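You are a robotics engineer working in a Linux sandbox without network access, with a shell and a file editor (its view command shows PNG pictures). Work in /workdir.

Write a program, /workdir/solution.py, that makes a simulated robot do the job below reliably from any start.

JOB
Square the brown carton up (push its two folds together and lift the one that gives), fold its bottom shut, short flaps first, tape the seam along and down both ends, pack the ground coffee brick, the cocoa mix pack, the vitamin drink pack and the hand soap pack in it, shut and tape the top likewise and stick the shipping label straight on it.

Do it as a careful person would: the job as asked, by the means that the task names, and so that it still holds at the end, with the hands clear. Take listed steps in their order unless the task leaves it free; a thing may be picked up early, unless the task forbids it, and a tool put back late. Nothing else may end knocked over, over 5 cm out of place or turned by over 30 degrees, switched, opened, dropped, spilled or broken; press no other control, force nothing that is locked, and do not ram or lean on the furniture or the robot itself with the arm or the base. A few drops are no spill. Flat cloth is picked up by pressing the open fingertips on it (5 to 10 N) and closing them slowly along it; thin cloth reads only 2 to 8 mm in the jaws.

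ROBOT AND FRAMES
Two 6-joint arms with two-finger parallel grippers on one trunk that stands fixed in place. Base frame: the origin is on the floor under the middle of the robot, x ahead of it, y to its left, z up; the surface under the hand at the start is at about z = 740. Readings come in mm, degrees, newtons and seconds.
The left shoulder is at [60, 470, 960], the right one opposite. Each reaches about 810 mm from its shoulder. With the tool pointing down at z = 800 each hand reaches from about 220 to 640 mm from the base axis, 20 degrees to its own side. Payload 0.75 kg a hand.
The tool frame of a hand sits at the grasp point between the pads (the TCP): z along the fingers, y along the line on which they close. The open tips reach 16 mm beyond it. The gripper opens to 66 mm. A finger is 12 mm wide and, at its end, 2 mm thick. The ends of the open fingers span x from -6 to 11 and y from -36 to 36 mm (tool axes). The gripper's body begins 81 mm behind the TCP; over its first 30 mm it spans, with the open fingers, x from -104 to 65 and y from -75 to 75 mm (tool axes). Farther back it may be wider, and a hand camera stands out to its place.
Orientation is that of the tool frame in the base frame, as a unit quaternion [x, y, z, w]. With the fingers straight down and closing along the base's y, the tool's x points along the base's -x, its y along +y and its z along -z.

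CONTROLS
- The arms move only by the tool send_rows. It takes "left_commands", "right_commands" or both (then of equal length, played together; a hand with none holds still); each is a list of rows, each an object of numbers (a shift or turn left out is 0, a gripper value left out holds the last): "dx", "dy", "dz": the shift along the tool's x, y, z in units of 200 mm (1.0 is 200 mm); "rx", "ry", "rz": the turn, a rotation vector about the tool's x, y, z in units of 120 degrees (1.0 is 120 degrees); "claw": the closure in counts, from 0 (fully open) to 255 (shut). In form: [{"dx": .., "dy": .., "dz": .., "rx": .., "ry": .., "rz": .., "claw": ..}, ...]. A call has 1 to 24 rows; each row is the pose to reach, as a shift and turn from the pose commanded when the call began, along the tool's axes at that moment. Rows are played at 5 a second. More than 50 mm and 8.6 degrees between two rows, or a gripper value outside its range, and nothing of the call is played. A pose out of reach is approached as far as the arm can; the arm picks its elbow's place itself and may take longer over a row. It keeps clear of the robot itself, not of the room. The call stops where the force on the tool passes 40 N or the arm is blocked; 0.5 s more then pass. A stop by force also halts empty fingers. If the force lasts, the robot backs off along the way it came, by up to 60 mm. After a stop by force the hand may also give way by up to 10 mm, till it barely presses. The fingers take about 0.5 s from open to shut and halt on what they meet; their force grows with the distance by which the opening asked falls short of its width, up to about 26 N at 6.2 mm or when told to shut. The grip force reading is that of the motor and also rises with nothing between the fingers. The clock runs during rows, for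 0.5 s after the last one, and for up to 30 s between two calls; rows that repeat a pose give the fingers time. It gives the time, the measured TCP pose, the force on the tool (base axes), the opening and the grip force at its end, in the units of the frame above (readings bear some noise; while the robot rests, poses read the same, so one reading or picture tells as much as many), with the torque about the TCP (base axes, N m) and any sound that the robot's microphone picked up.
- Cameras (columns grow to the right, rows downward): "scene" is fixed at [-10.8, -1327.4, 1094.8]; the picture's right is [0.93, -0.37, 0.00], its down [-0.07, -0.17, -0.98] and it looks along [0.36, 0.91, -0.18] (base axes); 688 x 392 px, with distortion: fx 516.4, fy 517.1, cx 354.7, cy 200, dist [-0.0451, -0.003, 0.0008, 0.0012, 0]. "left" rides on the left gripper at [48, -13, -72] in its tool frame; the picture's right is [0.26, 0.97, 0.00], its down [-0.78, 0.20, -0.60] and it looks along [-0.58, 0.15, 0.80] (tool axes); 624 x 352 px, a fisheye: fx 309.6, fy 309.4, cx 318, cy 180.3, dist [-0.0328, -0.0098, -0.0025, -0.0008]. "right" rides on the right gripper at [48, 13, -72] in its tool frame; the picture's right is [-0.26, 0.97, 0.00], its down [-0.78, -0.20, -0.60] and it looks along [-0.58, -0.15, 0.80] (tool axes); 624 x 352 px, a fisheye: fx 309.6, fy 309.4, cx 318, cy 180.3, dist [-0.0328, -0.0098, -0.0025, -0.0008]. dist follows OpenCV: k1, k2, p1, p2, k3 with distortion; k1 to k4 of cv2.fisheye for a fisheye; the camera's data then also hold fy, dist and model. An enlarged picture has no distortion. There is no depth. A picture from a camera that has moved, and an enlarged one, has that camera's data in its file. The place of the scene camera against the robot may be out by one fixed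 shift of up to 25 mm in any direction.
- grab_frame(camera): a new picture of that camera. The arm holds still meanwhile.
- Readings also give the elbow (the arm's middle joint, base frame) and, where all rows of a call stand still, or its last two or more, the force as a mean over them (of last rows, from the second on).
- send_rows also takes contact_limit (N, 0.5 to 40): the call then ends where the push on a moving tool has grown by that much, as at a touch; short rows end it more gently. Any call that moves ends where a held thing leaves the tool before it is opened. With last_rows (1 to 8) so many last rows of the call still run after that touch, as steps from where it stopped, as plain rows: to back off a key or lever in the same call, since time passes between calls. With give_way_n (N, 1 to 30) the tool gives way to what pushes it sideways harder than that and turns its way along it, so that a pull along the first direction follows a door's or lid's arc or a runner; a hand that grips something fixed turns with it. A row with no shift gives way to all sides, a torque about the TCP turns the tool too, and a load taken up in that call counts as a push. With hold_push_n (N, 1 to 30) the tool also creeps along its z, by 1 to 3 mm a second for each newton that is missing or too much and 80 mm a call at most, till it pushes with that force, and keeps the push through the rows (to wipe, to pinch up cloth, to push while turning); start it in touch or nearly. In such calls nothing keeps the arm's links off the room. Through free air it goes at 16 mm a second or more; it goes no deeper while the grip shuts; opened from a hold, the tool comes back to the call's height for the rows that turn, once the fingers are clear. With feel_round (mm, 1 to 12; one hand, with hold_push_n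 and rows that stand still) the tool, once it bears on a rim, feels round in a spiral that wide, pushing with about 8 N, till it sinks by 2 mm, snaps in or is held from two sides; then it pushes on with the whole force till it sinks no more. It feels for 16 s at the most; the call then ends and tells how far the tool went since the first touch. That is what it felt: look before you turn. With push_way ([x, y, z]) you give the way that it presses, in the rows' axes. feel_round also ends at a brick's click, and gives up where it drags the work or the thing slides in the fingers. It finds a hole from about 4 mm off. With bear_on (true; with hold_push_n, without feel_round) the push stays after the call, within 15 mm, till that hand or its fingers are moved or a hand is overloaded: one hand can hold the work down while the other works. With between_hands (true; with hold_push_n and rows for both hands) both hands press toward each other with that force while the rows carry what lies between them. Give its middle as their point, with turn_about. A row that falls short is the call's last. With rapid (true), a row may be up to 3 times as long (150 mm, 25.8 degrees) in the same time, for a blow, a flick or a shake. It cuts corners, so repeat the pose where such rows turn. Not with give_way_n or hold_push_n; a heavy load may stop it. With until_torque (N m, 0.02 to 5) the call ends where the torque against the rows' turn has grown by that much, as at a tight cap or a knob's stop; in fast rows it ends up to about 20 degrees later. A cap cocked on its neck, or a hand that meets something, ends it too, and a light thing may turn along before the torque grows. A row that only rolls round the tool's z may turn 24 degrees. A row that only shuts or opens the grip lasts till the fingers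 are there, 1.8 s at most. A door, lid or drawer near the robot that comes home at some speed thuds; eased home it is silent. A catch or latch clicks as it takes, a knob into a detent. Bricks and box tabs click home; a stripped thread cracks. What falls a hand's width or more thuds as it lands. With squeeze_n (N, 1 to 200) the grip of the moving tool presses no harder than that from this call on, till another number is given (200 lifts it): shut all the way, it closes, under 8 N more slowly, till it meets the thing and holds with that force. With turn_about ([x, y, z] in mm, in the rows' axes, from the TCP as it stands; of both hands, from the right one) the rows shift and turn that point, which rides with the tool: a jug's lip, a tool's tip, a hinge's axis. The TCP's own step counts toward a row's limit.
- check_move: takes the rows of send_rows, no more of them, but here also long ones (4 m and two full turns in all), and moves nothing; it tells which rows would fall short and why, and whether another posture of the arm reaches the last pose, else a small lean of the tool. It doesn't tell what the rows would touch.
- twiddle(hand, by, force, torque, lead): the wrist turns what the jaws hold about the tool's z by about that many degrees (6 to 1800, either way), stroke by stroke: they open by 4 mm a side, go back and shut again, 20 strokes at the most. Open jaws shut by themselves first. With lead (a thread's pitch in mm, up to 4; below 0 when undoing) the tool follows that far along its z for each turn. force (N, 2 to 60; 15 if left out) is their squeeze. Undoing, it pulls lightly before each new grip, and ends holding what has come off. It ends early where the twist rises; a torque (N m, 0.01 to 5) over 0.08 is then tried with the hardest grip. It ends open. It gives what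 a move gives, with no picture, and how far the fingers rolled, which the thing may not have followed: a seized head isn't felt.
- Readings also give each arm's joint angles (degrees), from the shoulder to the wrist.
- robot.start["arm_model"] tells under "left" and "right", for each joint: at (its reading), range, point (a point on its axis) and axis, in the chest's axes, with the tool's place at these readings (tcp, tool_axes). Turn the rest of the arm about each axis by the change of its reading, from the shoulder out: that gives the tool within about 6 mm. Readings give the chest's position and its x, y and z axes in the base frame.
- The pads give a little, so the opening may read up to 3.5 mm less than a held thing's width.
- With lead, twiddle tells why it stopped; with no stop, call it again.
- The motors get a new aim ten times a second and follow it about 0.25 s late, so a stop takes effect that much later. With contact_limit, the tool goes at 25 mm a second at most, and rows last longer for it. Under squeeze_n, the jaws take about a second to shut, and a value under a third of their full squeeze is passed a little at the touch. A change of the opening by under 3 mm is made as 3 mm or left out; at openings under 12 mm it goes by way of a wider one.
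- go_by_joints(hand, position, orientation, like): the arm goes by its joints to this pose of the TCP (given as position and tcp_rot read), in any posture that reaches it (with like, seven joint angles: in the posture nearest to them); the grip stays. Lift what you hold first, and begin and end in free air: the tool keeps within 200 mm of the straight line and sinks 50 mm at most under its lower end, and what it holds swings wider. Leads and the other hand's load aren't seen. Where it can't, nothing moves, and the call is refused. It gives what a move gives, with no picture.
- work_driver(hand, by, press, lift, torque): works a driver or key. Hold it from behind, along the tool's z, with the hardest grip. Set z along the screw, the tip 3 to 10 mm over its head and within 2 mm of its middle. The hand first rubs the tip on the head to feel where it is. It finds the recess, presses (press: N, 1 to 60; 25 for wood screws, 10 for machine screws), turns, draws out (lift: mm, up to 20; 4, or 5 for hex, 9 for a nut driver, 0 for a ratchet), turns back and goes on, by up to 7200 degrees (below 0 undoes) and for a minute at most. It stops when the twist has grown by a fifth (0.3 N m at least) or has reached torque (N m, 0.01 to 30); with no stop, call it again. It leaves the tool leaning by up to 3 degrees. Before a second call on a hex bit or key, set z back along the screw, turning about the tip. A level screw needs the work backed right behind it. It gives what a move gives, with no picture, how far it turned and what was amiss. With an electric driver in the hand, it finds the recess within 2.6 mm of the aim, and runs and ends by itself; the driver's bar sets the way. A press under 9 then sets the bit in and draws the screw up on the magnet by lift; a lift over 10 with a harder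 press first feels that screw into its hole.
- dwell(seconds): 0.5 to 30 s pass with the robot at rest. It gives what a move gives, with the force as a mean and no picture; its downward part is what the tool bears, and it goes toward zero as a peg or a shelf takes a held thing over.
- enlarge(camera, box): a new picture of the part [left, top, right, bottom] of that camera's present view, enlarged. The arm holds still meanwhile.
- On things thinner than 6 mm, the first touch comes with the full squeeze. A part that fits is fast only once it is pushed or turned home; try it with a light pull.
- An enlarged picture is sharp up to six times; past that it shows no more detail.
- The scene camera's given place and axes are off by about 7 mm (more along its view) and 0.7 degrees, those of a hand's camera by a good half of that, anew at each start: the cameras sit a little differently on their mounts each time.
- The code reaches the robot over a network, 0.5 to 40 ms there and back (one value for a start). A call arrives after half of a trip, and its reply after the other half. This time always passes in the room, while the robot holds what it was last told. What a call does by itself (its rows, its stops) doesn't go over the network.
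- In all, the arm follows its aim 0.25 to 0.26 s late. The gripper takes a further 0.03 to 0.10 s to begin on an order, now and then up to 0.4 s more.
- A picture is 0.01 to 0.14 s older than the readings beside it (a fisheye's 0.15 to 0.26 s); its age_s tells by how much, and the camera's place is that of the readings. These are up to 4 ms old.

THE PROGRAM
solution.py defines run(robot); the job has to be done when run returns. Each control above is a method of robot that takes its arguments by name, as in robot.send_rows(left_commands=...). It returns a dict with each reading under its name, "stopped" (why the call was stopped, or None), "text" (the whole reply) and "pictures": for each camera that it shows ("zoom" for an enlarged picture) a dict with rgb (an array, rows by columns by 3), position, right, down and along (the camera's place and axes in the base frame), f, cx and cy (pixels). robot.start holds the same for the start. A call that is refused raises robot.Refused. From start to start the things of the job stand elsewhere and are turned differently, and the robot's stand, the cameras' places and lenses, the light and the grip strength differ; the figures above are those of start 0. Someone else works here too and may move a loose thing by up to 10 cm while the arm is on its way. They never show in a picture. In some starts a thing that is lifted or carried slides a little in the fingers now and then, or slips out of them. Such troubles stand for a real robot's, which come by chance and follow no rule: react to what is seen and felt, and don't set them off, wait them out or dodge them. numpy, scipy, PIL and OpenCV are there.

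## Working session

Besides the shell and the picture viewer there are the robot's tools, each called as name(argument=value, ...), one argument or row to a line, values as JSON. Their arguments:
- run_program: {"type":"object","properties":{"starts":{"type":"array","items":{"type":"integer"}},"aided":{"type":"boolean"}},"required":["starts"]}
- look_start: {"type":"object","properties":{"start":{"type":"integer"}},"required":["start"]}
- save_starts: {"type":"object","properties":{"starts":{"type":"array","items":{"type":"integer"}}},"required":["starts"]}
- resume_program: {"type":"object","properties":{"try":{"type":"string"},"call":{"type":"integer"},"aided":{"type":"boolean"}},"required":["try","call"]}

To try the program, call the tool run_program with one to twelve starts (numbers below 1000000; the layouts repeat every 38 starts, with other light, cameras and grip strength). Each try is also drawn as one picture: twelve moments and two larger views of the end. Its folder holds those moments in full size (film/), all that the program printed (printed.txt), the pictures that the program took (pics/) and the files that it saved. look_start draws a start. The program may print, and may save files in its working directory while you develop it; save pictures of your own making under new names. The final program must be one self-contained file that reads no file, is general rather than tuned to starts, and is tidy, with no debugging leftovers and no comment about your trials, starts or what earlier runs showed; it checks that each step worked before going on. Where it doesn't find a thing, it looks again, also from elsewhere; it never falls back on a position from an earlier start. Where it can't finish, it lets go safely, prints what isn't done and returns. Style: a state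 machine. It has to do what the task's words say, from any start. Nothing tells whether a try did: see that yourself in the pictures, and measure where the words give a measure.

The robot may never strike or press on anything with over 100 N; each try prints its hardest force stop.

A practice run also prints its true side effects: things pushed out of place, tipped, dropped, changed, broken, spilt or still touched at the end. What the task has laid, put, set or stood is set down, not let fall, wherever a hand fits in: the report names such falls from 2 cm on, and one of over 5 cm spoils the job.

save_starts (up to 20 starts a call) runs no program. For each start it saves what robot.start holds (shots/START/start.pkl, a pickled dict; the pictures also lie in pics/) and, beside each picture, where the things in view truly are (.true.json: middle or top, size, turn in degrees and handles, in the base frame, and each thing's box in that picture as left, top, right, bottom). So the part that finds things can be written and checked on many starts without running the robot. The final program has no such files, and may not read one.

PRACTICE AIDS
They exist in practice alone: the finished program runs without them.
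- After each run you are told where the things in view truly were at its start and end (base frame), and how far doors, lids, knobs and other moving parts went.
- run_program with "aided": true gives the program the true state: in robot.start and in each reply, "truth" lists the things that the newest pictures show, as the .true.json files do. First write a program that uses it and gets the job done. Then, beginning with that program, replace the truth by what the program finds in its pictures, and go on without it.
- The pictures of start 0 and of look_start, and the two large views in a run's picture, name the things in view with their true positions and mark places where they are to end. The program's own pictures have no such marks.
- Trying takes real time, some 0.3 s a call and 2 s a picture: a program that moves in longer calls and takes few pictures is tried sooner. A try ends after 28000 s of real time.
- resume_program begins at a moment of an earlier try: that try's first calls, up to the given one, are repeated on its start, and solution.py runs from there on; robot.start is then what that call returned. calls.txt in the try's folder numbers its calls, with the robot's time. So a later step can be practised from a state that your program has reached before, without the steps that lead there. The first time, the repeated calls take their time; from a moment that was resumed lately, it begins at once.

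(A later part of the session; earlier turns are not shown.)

View /workdir/pics/s.png

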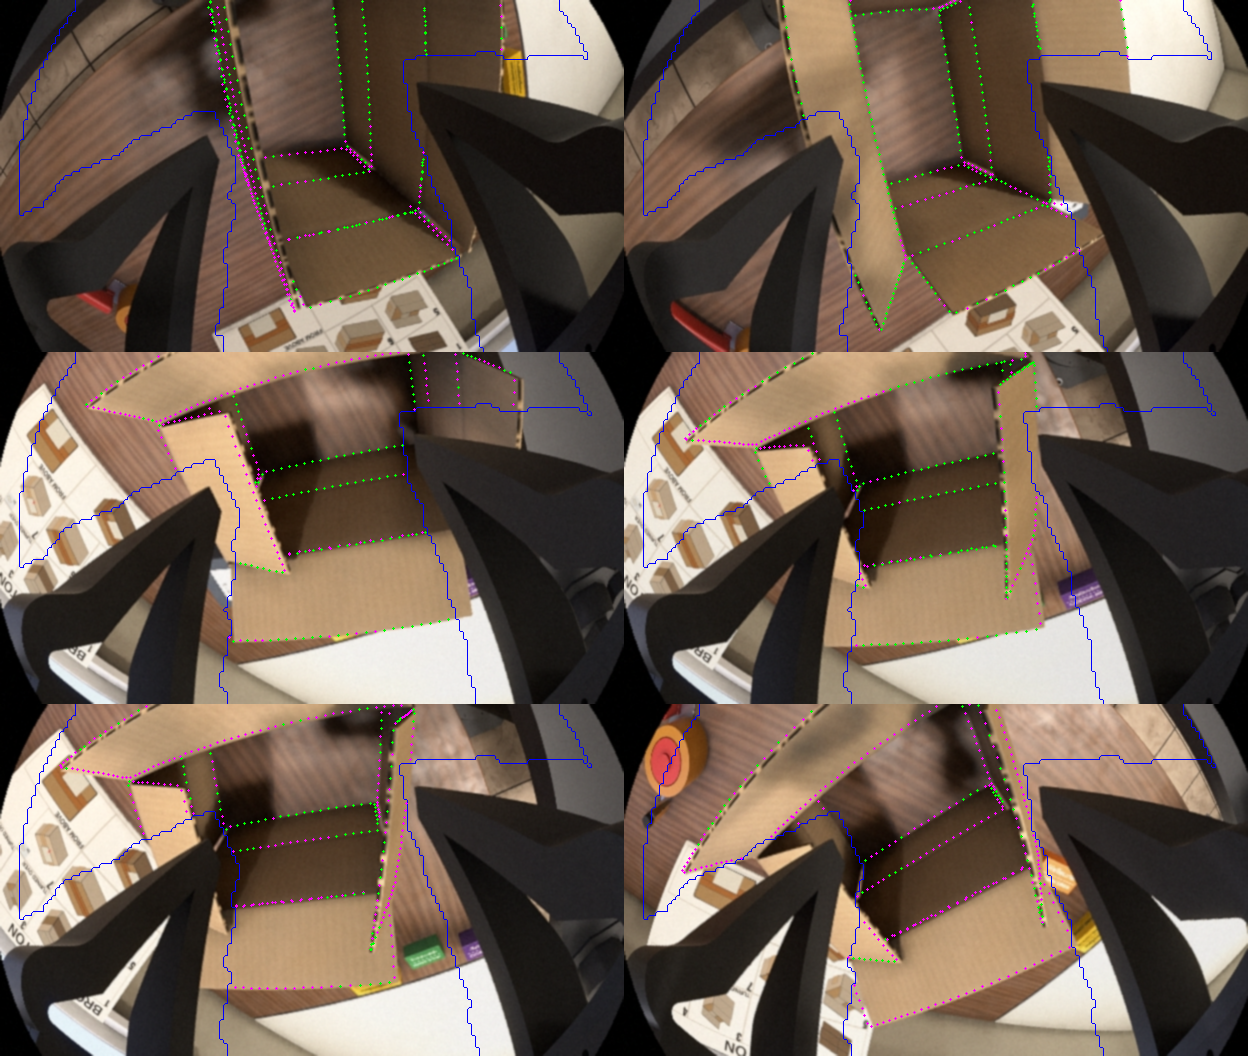

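```bash
cd /workdir && wc -l src/*.py && cat src/a_geometry.py src/b_things.py
```

```text
  281 src/a_geometry.py
  219 src/b_things.py
  316 src/c_rig.py
  355 src/d_sight.py
  106 src/e_ways.py
  138 src/f_job.py
  159 src/g_plan.py
  254 src/h_skills.py
  118 src/i_job.py
 1946 total
"""Squares a flat carton, tapes its bottom, packs it, tapes its top and labels it.

The job is a state machine (class Job, at the end). Before it come the geometry, the model of the
things, the arms' motion and the measurements that are made in the hand cameras' pictures.
Lengths are in mm, angles in degrees and forces in N; a pose is a 4 x 4 matrix in the base frame.
"""
import copy
import itertools
import math
from collections import Counter, namedtuple
from enum import Enum, auto

import cv2
import numpy as np
from scipy.spatial.transform import Rotation

X, Y, Z = np.eye(3)
LEFT, RIGHT = "left", "right"
SIDES = (LEFT, RIGHT)
SIGN = {LEFT: 1, RIGHT: -1}
TABLE = 740.0


class Trouble(Exception):
    """A step did not go as planned."""


# ---------------------------------------------------------------------------------------------
# Geometry
# ---------------------------------------------------------------------------------------------

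def vec(*values):
    return np.array(values, float)


def norm(v):
    return float(np.linalg.norm(v))


def unit(v):
    return np.asarray(v, float) / norm(v)


def sincos(angle):
    return math.sin(math.radians(angle)), math.cos(math.radians(angle))


def wrap(angle, period=360):
    return (angle + period / 2) % period - period / 2


def rot(axis, angle):
    x, y, z = unit(axis)
    s, c = sincos(angle)
    k = 1 - c
    return np.array([[c + x * x * k, x * y * k - z * s, x * z * k + y * s],
                     [x * y * k + z * s, c + y * y * k, y * z * k - x * s],
                     [x * z * k - y * s, y * z * k + x * s, c + z * z * k]])


def turn_vector(R):
    return np.degrees(Rotation.from_matrix(R).as_rotvec())


def turn_matrix(v):
    return rot(v, norm(v)) if norm(v) > 1e-9 else np.eye(3)


def pose(place=(0, 0, 0), R=None):
    M = np.eye(4)
    M[:3, 3] = place
    if R is not None:
        M[:3, :3] = R
    return M


def flat_pose(x, y, yaw, z=TABLE):
    return pose((x, y, z), rot(Z, yaw))


def yaw_of(M):
    return math.degrees(math.atan2(M[1, 0], M[0, 0]))


def inv(M):
    return pose(-M[:3, :3].T @ M[:3, 3], M[:3, :3].T)


def at(M, points):
    return np.asarray(points, float) @ M[:3, :3].T + M[:3, 3]


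def shift(M, by):
    return pose(M[:3, 3] + by, M[:3, :3])


def backed(M, distance):
    """The tool pose M drawn back along the fingers."""
    return shift(M, -distance * M[:3, 2])


def about(M, point, axis, angle):
    R = rot(axis, angle)
    return pose(point + R @ (M[:3, 3] - point), R @ M[:3, :3])


def aim(z, x):
    """The orientation with this z axis whose x axis is nearest to x."""
    z = unit(z)
    x = unit(x - z * (x @ z))
    return np.column_stack([x, np.cross(z, x), z])


def leant(toward, angle, x):
    """Fingers down, with the hand's body leant toward a level direction."""
    s, c = sincos(angle)
    return aim(-s * unit(toward) - c * Z, x)


def placed(point, R, tool_point):
    """The tool pose with orientation R that puts a point of the tool at the given place."""
    return pose(point - R @ tool_point, R)


def gap_between(A, B):
    cosine = (np.trace(A[:3, :3].T @ B[:3, :3]) - 1) / 2
    return norm(A[:3, 3] - B[:3, 3]), math.degrees(math.acos(min(1.0, max(-1.0, cosine))))


def between(A, B, shares):
    turn = turn_vector(A[:3, :3].T @ B[:3, :3])
    return [pose(A[:3, 3] + (B[:3, 3] - A[:3, 3]) * t, A[:3, :3] @ turn_matrix(turn * t)) for t in shares]


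def dense(way, step=25, turn=10):
    """Poses in small steps along a way of straight lines."""
    poses = way[:1]
    for A, B in zip(way, way[1:]):
        count = max(1, math.ceil(max(np.divide(gap_between(A, B), (step, turn)))))
        poses += between(A, B, np.arange(1, count + 1) / count)
    return poses


def box(M, x, y, z):
    """A box that spans the given ranges in frame M, as (pose of its middle, half sizes)."""
    ranges = np.array([x, y, z], float)
    return M @ pose(ranges.mean(1)), np.abs(ranges[:, 1] - ranges[:, 0]) / 2


def grown(boxes, by):
    return [(M, half + by) for M, half in boxes]


def rod(a, b, radius):
    """A square bar from a to b."""
    R = aim(b - a, X if abs(unit(b - a)[0]) < 0.8 else Y)
    return box(pose(a, R), (-radius, radius), (-radius, radius), (0, norm(b - a)))


def skin(boxes, step=20):
    """Points all over the surface of the boxes."""
    points = []
    for M, half in boxes:
        axes = [np.linspace(-1, 1, max(2, int(math.ceil(2 * h / step)) + 1)) for h in half]
        grid = np.stack(np.meshgrid(*axes), -1).reshape(-1, 3)
        points.append(at(M, grid[np.abs(grid).max(1) > 0.999] * half))
    return np.concatenate(points)


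def distances(points, M, half):
    """From each point to a box, below zero inside of it."""
    d = np.abs((points - M[:3, 3]) @ M[:3, :3]) - half
    return np.sqrt((np.maximum(d, 0) ** 2).sum(-1)) + np.minimum(d.max(-1), 0)


def clearance(points, boxes, enough=100.0):
    """The least distance from the points to the boxes, up to enough."""
    middle = points.mean(0)
    radius = np.linalg.norm(points - middle, axis=1).max()
    for M, half in boxes:
        if distances(middle, M, half) - radius < enough:
            enough = min(enough, distances(points, M, half).min())
    return enough


def hidden(eye, points, boxes, slack=1.0):
    """Which points have a box between them and the eye."""
    way = points - eye
    end = 1 - slack / np.linalg.norm(way, axis=1)
    blocked = np.zeros(len(points), bool)
    for M, half in boxes:
        start = (eye - M[:3, 3]) @ M[:3, :3]
        along = way @ M[:3, :3]
        along = np.where(np.abs(along) < 1e-9, 1e-9, along)
        a, b = (-half - start) / along, (half - start) / along
        enter, leave = np.minimum(a, b).max(1), np.maximum(a, b).min(1)
        blocked |= (enter < leave) & (leave > 0) & (enter < end)
    return blocked


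# ---------------------------------------------------------------------------------------------
# Kinematics
# ---------------------------------------------------------------------------------------------

SHOULDER = {LEFT: vec(60, 470, 960), RIGHT: vec(60, -470, 960)}
UPPER_ARM, FOREARM, WRIST_TO_TCP = vec(60, 0, 300), 300.0, 200.0
JOINT_RANGE = np.array([[-175, 175], [-104, 70], [2, 178], [-175, 175], [-105, 126], [-175, 175]], float)
TOOL_AXES = np.array([[0, 0, 1], [0, 1, 0], [-1, 0, 0]], float)
TIP = vec(2.5, 0, 16)
OPEN, SHUT = 66.0, 0.0


def links(side, q):
    """The tool's pose, and a point on each joint's axis with that axis."""
    s = -SIGN[side]
    R0 = rot(Z, s * q[0])
    elbow = SHOULDER[side] + R0 @ rot(Y, q[1]) @ UPPER_ARM
    R2 = R0 @ rot(Y, q[1] + q[2] - 90)
    wrist = elbow + FOREARM * R2[:, 0]
    R3 = R2 @ rot(X, s * q[3])
    R5 = R3 @ rot(Y, q[4]) @ rot(X, s * q[5])
    points = np.array([SHOULDER[side], SHOULDER[side], elbow, wrist, wrist, wrist])
    axes = np.array([s * Z, R0[:, 1], R0[:, 1], s * R2[:, 0], R3[:, 1], s * R5[:, 0]])
    return pose(wrist + WRIST_TO_TCP * R5[:, 0], R5 @ TOOL_AXES), points, axes


def forward(side, q):
    return links(side, q)[0]


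def jacobian(side, q):
    """The tool's shift (mm) and turn (rad) for one rad at each joint."""
    tool, points, axes = links(side, q)
    return np.vstack([np.cross(axes, tool[:3, 3] - points).T, axes.T])


def inverse(side, M):
    """The two sets of joint angles for a tool pose; none if it is out of reach."""
    s = -SIGN[side]
    w = M[:3, 3] - WRIST_TO_TCP * M[:3, 2] - SHOULDER[side]
    upper, d = norm(UPPER_ARM), norm(w)
    if not 30 < d < upper + FOREARM - 0.1:
        return []
    bend = math.degrees(math.atan2(UPPER_ARM[0], UPPER_ARM[2]))
    q0 = math.degrees(math.atan2(w[1], w[0]))
    q1 = 90 - bend - math.degrees(math.asin(w[2] / d) + math.acos((upper**2 + d**2 - FOREARM**2) / (2 * upper * d)))
    q2 = 180 + bend - math.degrees(math.acos((upper**2 + FOREARM**2 - d**2) / (2 * upper * FOREARM)))
    R = (rot(Z, q0) @ rot(Y, q1 + q2 - 90)).T @ M[:3, :3] @ TOOL_AXES.T
    q3 = math.degrees(math.atan2(R[1, 0], -R[2, 0]))
    q4 = math.degrees(math.acos(min(1.0, max(-1.0, R[0, 0]))))
    q5 = math.degrees(math.atan2(R[0, 1], R[0, 2]))
    return [vec(s * q0, q1, q2, s * q3, q4, s * q5), vec(s * q0, q1, q2, s * wrap(q3 + 180), -q4, s * wrap(q5 + 180))]


def joint_margin(q):
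    return float(np.minimum(q - JOINT_RANGE[:, 0], JOINT_RANGE[:, 1] - q).min())


def reach(side, M):
    """How far the wrist is from the shoulder."""
    return norm(M[:3, 3] - WRIST_TO_TCP * M[:3, 2] - SHOULDER[side])


def nominal_mount(side):
    s = SIGN[side]
    return pose((48, -13 * s, -72), aim(vec(-0.58, 0.15 * s, 0.8), vec(0.26 * s, 0.97, 0)))


def finger_boxes(M, opening, spare=0.0):
    sections = (((16, 0), (-6, 11), 7), ((0, -20), (-12, 15), 15), ((-20, -40), (-17, 20), 28),
                ((-40, -81), (-22, 24), 35))
    return [box(M, (x[0] - spare, x[1] + spare), (s * (opening / 2 - spare), s * (opening / 2 + thick + spare)),
                (z[0] + spare, z[1])) for s in (-1, 1) for z, x, thick in sections]


def hand_boxes(M, opening):
    return finger_boxes(M, opening) + [
        box(M, (-30, 30), (-75, 75), (-81, -108)),      # rail
        box(M, (-104, -30), (-23, 23), (-81, -138)),    # housing
        box(M, (30, 65), (-26, 26), (-62, -111)),       # camera
        box(M, (-38, 38), (-38, 38), (-108, -225))]     # wrist


# ---------------------------------------------------------------------------------------------
# The things
# ---------------------------------------------------------------------------------------------

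# A part is a box. Its kind tells which outline a picture shows of it: "solid" (its silhouette),
# "sheet" (its broad face), "disc" (the circle on its top) or None; its tint names its colour.
Part = namedtuple("Part", "place half kind tint")


def part(M, x, y, z, kind=None, tint=None):
    return Part(*box(M, x, y, z), kind, tint)


def span(size):
    return -size / 2, size / 2


class Thing:
    """Something whose place is measured. Its first three values are x, y and yaw."""

    name = tint = top = None
    period = 360

    def __init__(self, *values):
        self.values = vec(*values)

    def frame(self, values=None):
        return flat_pose(*(self.values if values is None else values)[:3])

    def parts(self, values):
        raise NotImplementedError

    def boxes(self, values=None):
        return [(p.place, p.half) for p in self.parts(self.values if values is None else values)]

    def middle(self):
        corners = skin(self.boxes(), 500)
        return (corners.min(0) + corners.max(0)) / 2

    def doubt(self):
        """How far each value may be from where it is expected."""
        return vec(40, 40, 20)

    def reversed(self):
        return self.changed(np.r_[self.values[:2], wrap(self.values[2] + 180)])

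    def changed(self, values):
        twin = copy.copy(self)
        twin.values = np.array(values, float)
        return twin


class Pack(Thing):
    period = 180

    def __init__(self, name, tint, size):
        super().__init__(0, 0, 0)
        self.name, self.tint, self.size = name, tint, size
        self.floor, self.packed = TABLE, False

    @property
    def top(self):
        return self.floor + self.size[2]

    def opening(self):
        return min(OPEN, self.size[1] + 14)

    def frame(self, values=None):
        return flat_pose(*(self.values if values is None else values), self.floor)

    def parts(self, values):
        return [part(self.frame(values), span(self.size[0]), span(self.size[1]), (0, self.size[2]), "solid", self.tint)]


class Feeder(Thing):
    """The label feeder. Its frame is under the label's middle, with x from the free end into the feeder."""

    name, tint, top, period = "label feeder", "white", TABLE + 75.5, 180
    LABEL = (114, 76)

    def __init__(self):
        super().__init__(0, 0, 0)
        self.has_label = True

    def parts(self, values):
        M = self.frame(values)
        label = part(M, span(self.LABEL[0]), span(self.LABEL[1]), (75, 75.5), "sheet", self.tint)
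        return [part(M, (-33, 85), span(120), (0, 74))] + [label] * self.has_label


class Gun(Thing):
    """The tape gun. Its frame is in the roller's middle, with x from the handle toward the roller."""

    name, tint, top = "tape gun", "red", TABLE + 52
    WEIGHT, CENTRE = 4.1, vec(-125, 48, 0)

    def __init__(self):
        super().__init__(0, 0, 0)

    def frame(self, values=None):
        return flat_pose(*(self.values if values is None else values), TABLE + 29)

    def parts(self, values):
        M = self.frame(values)
        roll = M @ pose((-104, 60, 0))
        return [part(roll, span(76), span(76), (22, 24), "disc", self.tint),
                part(M, (-293, -165), (22.5, 44.5), span(32), "solid", self.tint),
                part(roll, span(100), span(100), (-29, 22)),
                part(M, (-50, 11), (-11, 30), span(56))]


class Carton(Thing):
    """The carton. Its values: x, y, yaw, the angle between its walls, and the inward angles of the four upper flaps.

    Lying, its frame is under the front wall's middle, with x toward the fold that gives and y toward the top
    flaps. Standing, it is under the carton's middle, with x along the seam, away from the robot.
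    """

    name, tint, top, period = "carton", "card", TABLE + 10, 180
    LENGTH, WIDTH, HEIGHT, FLAP, BOARD = 220, 150, 101, 76, 3.6
    WALL, FAR, NEAR, LEFT_FLAP, RIGHT_FLAP = 3, 4, 5, 6, 7
    LONG_FLAP = {LEFT: LEFT_FLAP, RIGHT: RIGHT_FLAP}

    def __init__(self):
        super().__init__(0, 0, 0, 2, 0, 0, 0, 0)
        self.stance = "flat"    # then "tube" (lying), "upturned" (standing on its top flaps) and "upright"

    def lies(self):
        return self.stance in ("flat", "tube")

    def rim(self):
        """The height of the upper long flaps' hinges over the table."""
        return self.HEIGHT + (2.5 if self.stance == "upright" else self.FLAP)

    def mouth(self, values=None):
        """The frame in the middle between the upper long flaps' hinges, or, lying, between the bottom flaps'."""
        values = self.values if values is None else values
        if not self.lies():
            return self.frame(values) @ pose(self.rim() * Z)
        s, c = sincos(values[self.WALL])
        middle = (c * self.WIDTH / 2, -self.HEIGHT / 2, self.BOARD + s * self.WIDTH / 2)
        return self.frame(values) @ pose(middle, rot(X, 90))

    def doubt(self):
        return np.r_[40, 40, 20, {"flat": [0] * 5, "tube": [20] + [0] * 4}.get(self.stance, [8] + [20] * 4)]

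    def hinges(self, values=None):
        """For each upper flap, its hinge's frame (x along it, y inward, z up) and its wall's length."""
        values = self.values if values is None else values
        s, c = sincos(values[self.WALL])
        along, across, mouth = X * self.LENGTH / 2, vec(c, s, 0) * self.WIDTH / 2, self.mouth(values)
        sides = {self.FAR: (along - 4 * Z, across), self.NEAR: (-along - 4 * Z, -across),
                 self.LEFT_FLAP: (across, -along), self.RIGHT_FLAP: (-across, along)}
        return {flap: (mouth @ pose(middle, aim(Z, half)) @ pose(-self.BOARD / 2 * Y), 2 * norm(half))
                for flap, (middle, half) in sides.items()}

    def flap(self, flap, angle=None):
        """An upper flap's frame, at its present or at another angle: x along its hinge, z toward its edge."""
        return self.hinges()[flap][0] @ pose(R=rot(X, -(self.values[flap] if angle is None else angle)))

    def moved(self, spot, stance=None, wall=None, flaps=None):
        """The carton as it would be at another spot (x, y, yaw) or in another shape."""
        twin = self.changed(np.r_[spot, self.values[self.WALL] if wall is None else wall,
                                  self.values[self.FAR:] if flaps is None else flaps])
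        twin.stance = stance or self.stance
        return twin

    def centred(self, middle, yaw):
        """The flat carton with the middle of its outline at this place."""
        return self.moved((*(middle[:2] - rot(Z, yaw)[:2, 0] * self.WIDTH / 2), yaw))

    def reversed(self):
        """The flat carton that has the same outline, but lies the other way round."""
        return self.centred(self.middle(), wrap(self.values[2] + 180))

    def parts(self, values):
        parts, board = [], span(self.BOARD)
        for flap, (hinge, length) in self.hinges(values).items():
            height = self.HEIGHT - (0 if length > self.WIDTH + 1 else 8)
            upper = hinge @ pose(R=rot(X, -values[flap]))
            lower = hinge @ pose(-height * Z, rot(X, 90 if self.stance == "upright" else 0))
            parts += [part(hinge, span(length), board, (-height, 0), "sheet", self.tint),
                      part(upper, span(length - 6), board, (0, self.FLAP), "sheet", self.tint),
                      part(lower, span(length - 6), board, (-self.FLAP, 0), "sheet", self.tint)]
        return parts


class Held(Thing):
    """A thing in a hand. Its values are the shift and turn, in the tool's frame, by which it has slid."""

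    def __init__(self, thing, arm):
        super().__init__(*np.zeros(6))
        self.thing, self.arm, self.name, self.tint = thing.changed(thing.values), arm, thing.name, thing.tint
        self.taken = inv(arm.tool()) @ thing.frame()

    def centre(self):
        """The jaws have brought a pack's sides in line with their own."""
        R = self.taken[:3, :3]
        self.taken = pose(self.taken[:3, 3] * (1, 0, 1), aim(R[:, 2] * (1, 0, 1), R[:, 0] * (1, 0, 1)))

    def in_tool(self, values=None):
        values = self.values if values is None else values
        return pose(values[:3], turn_matrix(values[3:])) @ self.taken

    def frame(self, values=None):
        return self.arm.tool() @ self.in_tool(values)

    def hand_for(self, M):
        """The tool pose that brings the thing's frame to M."""
        return M @ inv(self.in_tool())

    def parts(self, values):
        M = self.frame(values) @ inv(self.thing.frame())
        return [p._replace(place=M @ p.place) for p in self.thing.parts(self.thing.values)]

    def doubt(self):
        return vec(8, 2, 8, 3, 10, 3)
```

```bash
cd /workdir && cat src/c_rig.py src/e_ways.py
```

```text
# ---------------------------------------------------------------------------------------------
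# The arms
# ---------------------------------------------------------------------------------------------

STIFFNESS = vec(2.8, 4.5, 4.3, 0.9, 1.45, 0.25)     # N m for a degree
FRICTION = vec(0.17, 0.38, 0.29, 0.12, 0.22, 0.17)  # degrees by which a joint trails its command
LOADED_FRICTION = vec(0, 1.68, 0.69, 0, 0, 0)       # and how much more for each metre of the wrist's lever
SAG = np.array([[0, 1.21, 0, 0, 0, 0],              # degrees for each metre of the lever of elbow, wrist and TCP
                [0, 1.43, 1.23, 0, 0, 0],
                [0, 1.08, 0, 2.6, 1.35, 0]])
ROW_LENGTH, ROW_TURN, ROW_JOINT_TURN, ROWS_PER_CALL = 49.0, 8.5, 10.0, 24
SWEEP = vec(8, 8, 6, 3, 4, 2)                       # about how many mm the hand moves for a degree
ROOM = 24.0                                         # kept between a travelling hand and all else


class Stopped(Trouble):
    """The robot ended a move early."""


def tool_pose(side, q, errors):
    """The true tool pose; errors: six joint offsets, the shoulder's shift, the camera's shift and turn."""
    return shift(forward(side, q + errors[:6]), errors[6:9])


def camera_pose(side, q, errors):
    return tool_pose(side, q, errors) @ nominal_mount(side) @ pose(errors[9:12], turn_matrix(errors[12:15]))


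class Arm:
    """What is known of one arm: its readings, its errors and what it was last told."""

    def __init__(self, side, reply):
        self.side = side
        self.errors = np.zeros(15)
        self.trim = np.zeros(6)     # added to the joint goals so that the arm comes to rest on them
        self.drift = np.zeros(6)    # the way each joint last turned, -1 to 1
        self.forces = []            # (force, point of the tool) that the arm is to exert
        self.held = None            # what it carries
        self.opening = OPEN
        self.card = (0.22, 0.32)    # the carton's colour in this hand's camera
        self.read(reply)
        self.rest_here()

    def read(self, reply):
        side = self.side
        self.reported = pose(reply[side + "_position"], Rotation.from_quat(reply[side + "_tcp_rot"]).as_matrix())
        q = np.delete(np.array(reply[side + "_joint angles"], float), 2)
        J = np.radians(jacobian(side, q)[:3])
        miss = self.reported[:3, 3] - forward(side, q)[:3, 3]
        self.q = q + np.clip(J.T @ np.linalg.solve(J @ J.T + np.eye(3), miss), -0.1, 0.1)
        self.force = np.array(reply.get(side + "_mean force", reply[side + "_wrist_force"]), float)
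        self.width = reply[side + "_grip_width"]

    def rest_here(self):
        """Takes the present pose for the commanded one, as the robot does after a stop."""
        self.commanded = self.reported
        self.goal_q = self.q.copy()
        self.aimed_q = self.goal_q + self.trim

    def tool(self, q=None):
        return tool_pose(self.side, self.q if q is None else q, self.errors)

    def goal(self):
        return self.tool(self.goal_q)

    def lag(self):
        return self.tool()[:3, 3] - self.goal()[:3, 3]

    def exert(self, force=None, point=(0, 0, 0)):
        self.forces = [] if force is None else [(force, point)]

    def postures(self, M):
        return [q - self.errors[:6] for q in inverse(self.side, shift(M, -self.errors[6:9]))]

    def follow(self, poses, q):
        """The joint angles for a row of poses, each as near as can be to those before."""
        track = []
        for M in poses:
            options = [q + wrap(option - q) for option in self.postures(M)]
            if not options:
                raise Trouble(f"the {self.side} arm cannot reach {M[:3, 3].round()}")
            q = min(options, key=lambda option: np.abs(option - q).sum())
            if joint_margin(q) < 2:
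                raise Trouble(f"the {self.side} arm meets a joint's limit at {M[:3, 3].round()}")
            track.append(q)
        return track

    def command(self, q):
        """The pose to command so that the soft joints come to q and exert the wanted forces."""
        aimed = q + self.trim
        self.drift = np.clip(self.drift + (aimed - self.aimed_q) / 0.12, -1, 1)
        self.goal_q, self.aimed_q = q, aimed
        M, joints, axes = links(self.side, q + self.errors[:6])

        def torques(force, place):
            return (np.cross(place - joints, force) * axes).sum(1) / 1000

        levers = np.array([torques(Z, place) for place in (joints[2], joints[3], M[:3, 3])])
        bends = (SAG * levers).sum(0) + sum(torques(force, at(M, point)) / STIFFNESS for force, point in self.forces)
        return forward(self.side, aimed + bends + self.drift * (FRICTION + LOADED_FRICTION * np.abs(levers[1])))

    def posture_for(self, way):
        """The best joint angles to begin a way with, and how awkward the way is; None if it cannot be gone."""
        poses, options = dense(way), []
        for q in self.postures(way[0]):
            try:
                track = np.array([q] + self.follow(poses, q))
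            except Trouble:
                continue
            strains = (15 - min(joint_margin(q) for q in track), np.abs(np.diff(track, axis=0)).max() - 20,
                       max(reach(self.side, M) for M in poses) - 550, 16 - np.abs(track[:, 4]).min())
            options.append((np.abs(q - self.goal_q).sum() / 4 + np.maximum(strains, 0) @ (10, 3, 2, 6), q))
        return min(options, key=lambda option: option[0], default=None)

    def body(self, opening=None):
        """The boxes of the hand and of what it carries, in the tool's frame."""
        carried = [(inv(self.tool()) @ place, half) for place, half in self.held.boxes()] if self.held else []
        return hand_boxes(np.eye(4), self.opening if opening is None else opening) + carried

    def forearm(self, q):
        return links(self.side, q + self.errors[:6])[1][2:4] + self.errors[6:9]

    def boxes(self):
        return [(self.tool() @ place, half) for place, half in self.body()] + [rod(*self.forearm(self.q), 38)]

    def route(self, goal, obstacles, opening=None):
        """Postures that lead to the goal with room to spare; only near its ends may a route pass closer."""
        start, points = self.goal_q, skin(self.body(opening) + self.body(), 25)

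        def room(q):
            forearm = np.linspace(*self.forearm(q), 8)
            return min(clearance(at(self.tool(q), points), obstacles, 40), clearance(forearm, obstacles, 80) - 40)

        def raised(q, height):
            options = self.postures(shift(self.tool(q), height * Z))
            return min(options, key=lambda option: np.abs(option - q).sum(), default=q - height / 8 * np.eye(6)[1])

        def shortfall(corners, bearable):
            track = np.concatenate([np.linspace(a, b, 2 + int(np.abs(b - a) @ SWEEP / 30))
                                    for a, b in zip(corners, corners[1:])])
            worst = 0
            for q in track[rng.permutation(len(track))]:
                wanted = min([ROOM] + [gap - 3 + np.abs(q - end) @ SWEEP / 8 for end, gap in ends])
                worst = max(worst, wanted - room(q) if joint_margin(q) > 2 else 1e3)
                if worst >= bearable:
                    break
            return worst

        rng, ends = np.random.default_rng(1), [(q, room(q)) for q in (start, goal)]
        routes = [[]] + [[raised(start, a), raised(goal, b)] for a in (0, 60, 140, 240) for b in (0, 60, 140, 240)]
        for _ in range(60):
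            via = start + (goal - start) * rng.random(6) + rng.normal((0, -20, -5, 0, 0, 0), (18, 15, 20, 25, 25, 25))
            routes.append([raised(start, rng.uniform(0, 150)), via, raised(goal, rng.uniform(0, 150))])
        routes.sort(key=lambda vias: (np.abs(np.diff([start] + vias + [goal], axis=0)) @ SWEEP).sum())
        best, least = None, ROOM / 2
        for vias in routes:
            missing = shortfall([start] + vias + [goal], least)
            if missing < least:
                best, least = vias + [goal], missing
            if least == 0:
                break
        if best is None:
            raise Trouble(f"the {self.side} arm has no free way to {self.tool(goal)[:3, 3].round()}")
        return best


def other(side):
    return RIGHT if side == LEFT else LEFT


def listed(poses):
    return poses if isinstance(poses, list) else [poses]


class Rig:
    """Moves the two arms in true base coordinates."""

    def __init__(self, robot):
        self.robot = robot
        self.arms = {side: Arm(side, robot.start) for side in SIDES}
        self.heard = []

    def __getitem__(self, side):
        return self.arms[side]

    def call(self, name, **arguments):
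        try:
            reply = getattr(self.robot, name)(**arguments)
        except self.robot.Refused as refusal:
            raise Trouble(f"{name} was refused: {refusal}") from refusal
        if "left_position" in reply:
            for arm in self.arms.values():
                arm.read(reply)
        self.heard += [line for line in reply["text"].split("\n") if line.startswith("heard")]
        return reply

    def wake(self, side):
        """A short move by joints, after which the commanded pose is known."""
        arm = self[side]
        M = shift(arm.reported, 10 * Z)
        self.call("go_by_joints", hand=side, position=M[:3, 3].tolist(), like=np.insert(arm.q, 2, 0).tolist(),
                  orientation=Rotation.from_matrix(M[:3, :3]).as_quat().tolist())
        arm.rest_here()
        arm.commanded = M

    def play(self, tracks, openings=None, **options):
        """Plays joint goals, one a row. An opening is one value or a list with one for each row."""
        count = max(len(track) for track in tracks.values())
        steps = {side: [] for side in tracks}
        last = {side: self[side].commanded for side in tracks}
        row, short = 0, False
        while row < count or short:
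            short = False
            for side, track in tracks.items():
                M = self[side].command(track[min(row, len(track) - 1)])
                length, turn = gap_between(last[side], M)
                excess = max(length / ROW_LENGTH, turn / ROW_TURN)
                if excess > 1:
                    M, short = between(last[side], M, [1 / excess])[0], True
                wanted = listed((openings or {}).get(side, [None]))
                steps[side].append((M, wanted[min(row, len(wanted) - 1)]))
                last[side] = M
            row += 1
        for first in range(0, row, ROWS_PER_CALL):
            self.send({side: steps[side][first:first + ROWS_PER_CALL] for side in tracks}, options)

    def send(self, steps, options):
        commands = {}
        for side, poses in steps.items():
            arm, rows = self[side], []
            for M, opening in poses:
                D = inv(arm.commanded) @ M
                row = dict(zip(("dx", "dy", "dz", "rx", "ry", "rz"),
                               np.r_[D[:3, 3] / 200, turn_vector(D[:3, :3]) / 120].tolist()))
                if opening is not None:
                    arm.opening = float(np.clip(opening, SHUT, OPEN))
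                    row["claw"] = 255 * (1 - arm.opening / OPEN)
                rows.append(row)
            commands[side + "_commands"] = rows
        reply = self.call("send_rows", **commands, **options)
        for side, poses in steps.items():
            self[side].commanded = poses[-1][0]
            if reply["stopped"]:
                self[side].rest_here()
        if reply["stopped"]:
            raise Stopped(reply["stopped"])

    def move(self, ways, step=30, turn=6.5, openings=None, **options):
        """Straight lines through the poses of each side, by step mm and turn degrees a row at most."""
        ways = {side: listed(way) for side, way in ways.items()}
        tracks = {side: [self[side].goal_q] for side in ways}
        for leg in range(max(len(way) for way in ways.values())):
            ends = {side: (self[side].tool(tracks[side][-1]), way[min(leg, len(way) - 1)]) for side, way in ways.items()}
            gaps = np.array([gap_between(*pair) for pair in ends.values()])
            count = max(1, math.ceil((gaps / (step, turn)).max() - 1e-3))
            for _ in range(3):
                shares = np.arange(1, count + 1) / count
                legs = {side: self[side].follow(between(*ends[side], shares), tracks[side][-1]) for side in ways}
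                fastest = max(np.abs(np.diff([tracks[side][-1]] + legs[side], axis=0)).max() for side in ways)
                if fastest < 1.5 * ROW_JOINT_TURN:
                    break
                count *= 2
            for side in ways:
                tracks[side] += legs[side]
        self.play({side: track[1:] for side, track in tracks.items()}, openings, **options)

    def swing(self, routes, step=36, openings=None):
        """Straight lines in joint space through the postures of each side."""
        fine, rows = {}, {}
        for side, route in routes.items():
            corners = [self[side].goal_q] + list(route)
            fine[side] = np.concatenate([np.linspace(a, b, 25) for a, b in zip(corners, corners[1:])])
            tools = [self[side].tool(q) for q in fine[side]]
            costs = np.array([gap_between(A, B) for A, B in zip(tools, tools[1:])]) / (step, step / 5)
            joints = np.abs(np.diff(fine[side], axis=0)).max(1) / ROW_JOINT_TURN
            rows[side] = np.r_[0, np.cumsum(np.maximum(costs.max(1), joints) + 1e-9)]
        count = max(1, math.ceil(max(r[-1] for r in rows.values())))
        shares = np.arange(1, count + 1) / count
        self.play({side: list(np.column_stack([np.interp(shares * rows[side][-1], rows[side], joint)
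                                               for joint in fine[side].T])) for side in routes}, openings)

    def travel(self, side, q, obstacles, opening=None, step=36):
        route = self[side].route(q, obstacles + self[other(side)].boxes(), opening)
        self.swing({side: route}, step, None if opening is None else {side: opening})

    def stay(self, sides, rows=1, openings=None, **options):
        self.play({side: [self[side].goal_q] * rows for side in sides}, openings, **options)

    def grip(self, side, opening, rows=2, **options):
        self.stay([side], rows, {side: opening}, **options)

    def settle(self, *sides, within=1.8, along=None):
        """Trims the commands till the tools rest on their goals, or do so along one axis. For free hands."""
        weights = vec(1, 1, 1, 150, 150, 150)
        for _ in range(3 if along is None else 7):
            off = []
            for side in sides:
                arm = self[side]
                now, goal = arm.tool(), arm.goal()
                length, turn = gap_between(now, goal)
                miss = np.r_[-arm.lag(), np.radians(turn_vector(goal[:3, :3] @ now[:3, :3].T))]
                if along is not None:
                    length, turn, miss = abs(miss[:3] @ along), 0, np.r_[along * (miss[:3] @ along), 0, 0, 0]
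                if length > within or turn > within / 1.5:
                    J = jacobian(side, arm.goal_q) * weights[:, None]
                    change = np.degrees(np.linalg.solve(J.T @ J + 30**2 * np.eye(6), J.T @ (miss * weights)))
                    arm.trim = np.clip(arm.trim + 0.8 * change, -4, 4)
                    off.append(side)
            if not off:
                return
            self.stay(off)

    def picture(self, side):
        return self.call("grab_frame", camera=side)["pictures"][side]


# ---------------------------------------------------------------------------------------------
# The poses of the hands for each piece of work
# ---------------------------------------------------------------------------------------------

END = vec(0, 0, 16)         # the end of the shut fingers, in the tool's frame
EDGE = vec(8.5, 0, 16)      # its edge on the camera's side


def toward_shoulder(side, point):
    return unit((SHOULDER[side] - point) * (1, 1, 0))


def pack_grip(pack, flip, lean, offset, roll=0):
    """A hand's pose on a pack, in the pack's frame. With a lean above zero the housing hangs low."""
    return pose(R=rot(Z, flip)) @ pose((offset, 0, pack.size[2] - 3), rot(X, roll) @ leant(-X, lean, X))


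def top_press(side, point, lean, azimuth=0):
    """The shut fingers press on a level face, leant toward their shoulder with the camera's side down."""
    home = rot(Z, azimuth) @ toward_shoulder(side, point)
    return placed(point, leant(home, lean, home), EDGE)


def drag_ways(side, points):
    return [[top_press(side, point, lean, azimuth) for point in points]
            for lean, azimuth in ((16, 0), (32, 0), (25, 40), (25, -40))]


def fixed_fold_stop(carton, wall, gap=0):
    """The left fingers at the fold that stays on the table; they lean out of the rising wall's way."""
    lean, height = (np.interp(wall, (45, 62, 75, 90), values) for values in ((20, 27, 35, 44), (3, 5, 14, 28)))
    along = -Carton.LENGTH / 2 - gap + np.interp(wall, (62, 90), (0, -4))
    return carton.frame() @ placed(vec(along, 0, height), leant(-X, lean, X), EDGE)


def rising_fold_push(carton, wall, gap=0):
    """The right fingers in the fold that gives; toward the end they lean over it."""
    s, c = sincos(wall)
    point = vec(Carton.LENGTH / 2 + Carton.WIDTH * c + gap, 0,
                Carton.BOARD + Carton.WIDTH * s - np.interp(wall, (2, 25), (2.3, 3)))
    return carton.frame() @ placed(point, leant(X, np.interp(wall, (35, 62, 75, 90), (19, 3, -12, -22)), -X), EDGE)


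def flap_pinch(carton, flap, angle, jaws, point, R):
    """A hand's pose on a flap at an angle, with the jaws set for a flap at another; point and R are in the flap's frame."""
    return pose(at(carton.flap(flap, angle), point), carton.flap(flap, jaws)[:3, :3] @ R)


def long_flap_pinch(carton, side, angle=None):
    """The hand pinches its long flap. It leans outward, to leave room for the other hand."""
    flap = Carton.LONG_FLAP[side]
    angle = carton.values[flap] if angle is None else angle
    return flap_pinch(carton, flap, angle, min(angle, -14), 58 * Z, leant(X, 20, X) if side == LEFT else leant(X, 5, -X))


def short_flap_pinch(carton, flap, angle):
    left = X if flap == Carton.FAR else -X
    return flap_pinch(carton, flap, angle, max(angle, 8), 18 * left + 60 * Z, leant(-left, 16, -left))


def short_flap_press(carton, flap, angle, lean, opening):
    """The outer finger's pad lies on a short flap. Returns the pose and that fingertip in the tool's frame."""
    left = X if flap == Carton.FAR else -X
    fingertip = END + opening / 2 * Y * (-1 if flap == Carton.FAR else 1)
    place = at(carton.flap(flap, angle), 16 * left + 44 * Z)
    return placed(place, carton.flap(flap, lean)[:3, :3] @ leant(-left, 16, -left), fingertip), fingertip


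def short_flaps_hold(carton):
    """The open left hand comes down on both short flaps: a fingertip on the far one, a finger's back on the near."""
    R = rot(X, -15) @ leant(-X, 30, -Y)
    fingertip = END + 34 * Y * np.sign(R[0, 1])
    return [carton.mouth() @ placed(vec(a, 36, z), R, fingertip) for a, z in ((58, 110), (58, 45), (54, 15), (47, -2))]


def long_flap_push(carton, side, angle):
    """The shut fingers push a long flap from outside."""
    R, along = (rot(Y, -15) @ leant(Y, 40, -Y), 45) if side == LEFT else (leant(-Y, 45, Y), 35)
    return placed(at(carton.flap(Carton.LONG_FLAP[side], angle), (along, -5, 58)), carton.mouth()[:3, :3] @ R, END)


def seam_span(carton, height):
    """The open left hand has a fingertip on each long flap."""
    return carton.mouth() @ placed(vec(-62, 0, height), rot(Z, -20) @ leant(-X, 38, -X), END)


def side_hold(carton, height):
    """The left hand presses on its long flap, out of the tape gun's way."""
    return carton.mouth() @ placed(vec(20, 52, height), leant(Y, 40, -Y), END)


GUN_GRIP = pose((-182, 34, -10), leant(-X, 30, X))


def gun_at(carton, along, height, tilt):
    """The gun's pose with its roller on the seam's line and its handle raised by tilt from the near side."""
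    return carton.mouth() @ pose((along, 0, height), rot(Y, tilt) @ rot(X, 90))


def wall_clamp(side, pitch, gap, rolled):
    """An open hand's fingertips at a long wall, in a frame in the carton's middle. The housing is down till rolled."""
    outward = SIGN[side] * Y
    R = leant(outward, 90 - pitch, -Z if rolled else Z)
    return placed(outward * (Carton.WIDTH / 2 + Carton.BOARD + gap + 8.5 * sincos(pitch)[0]), R, TIP)
```

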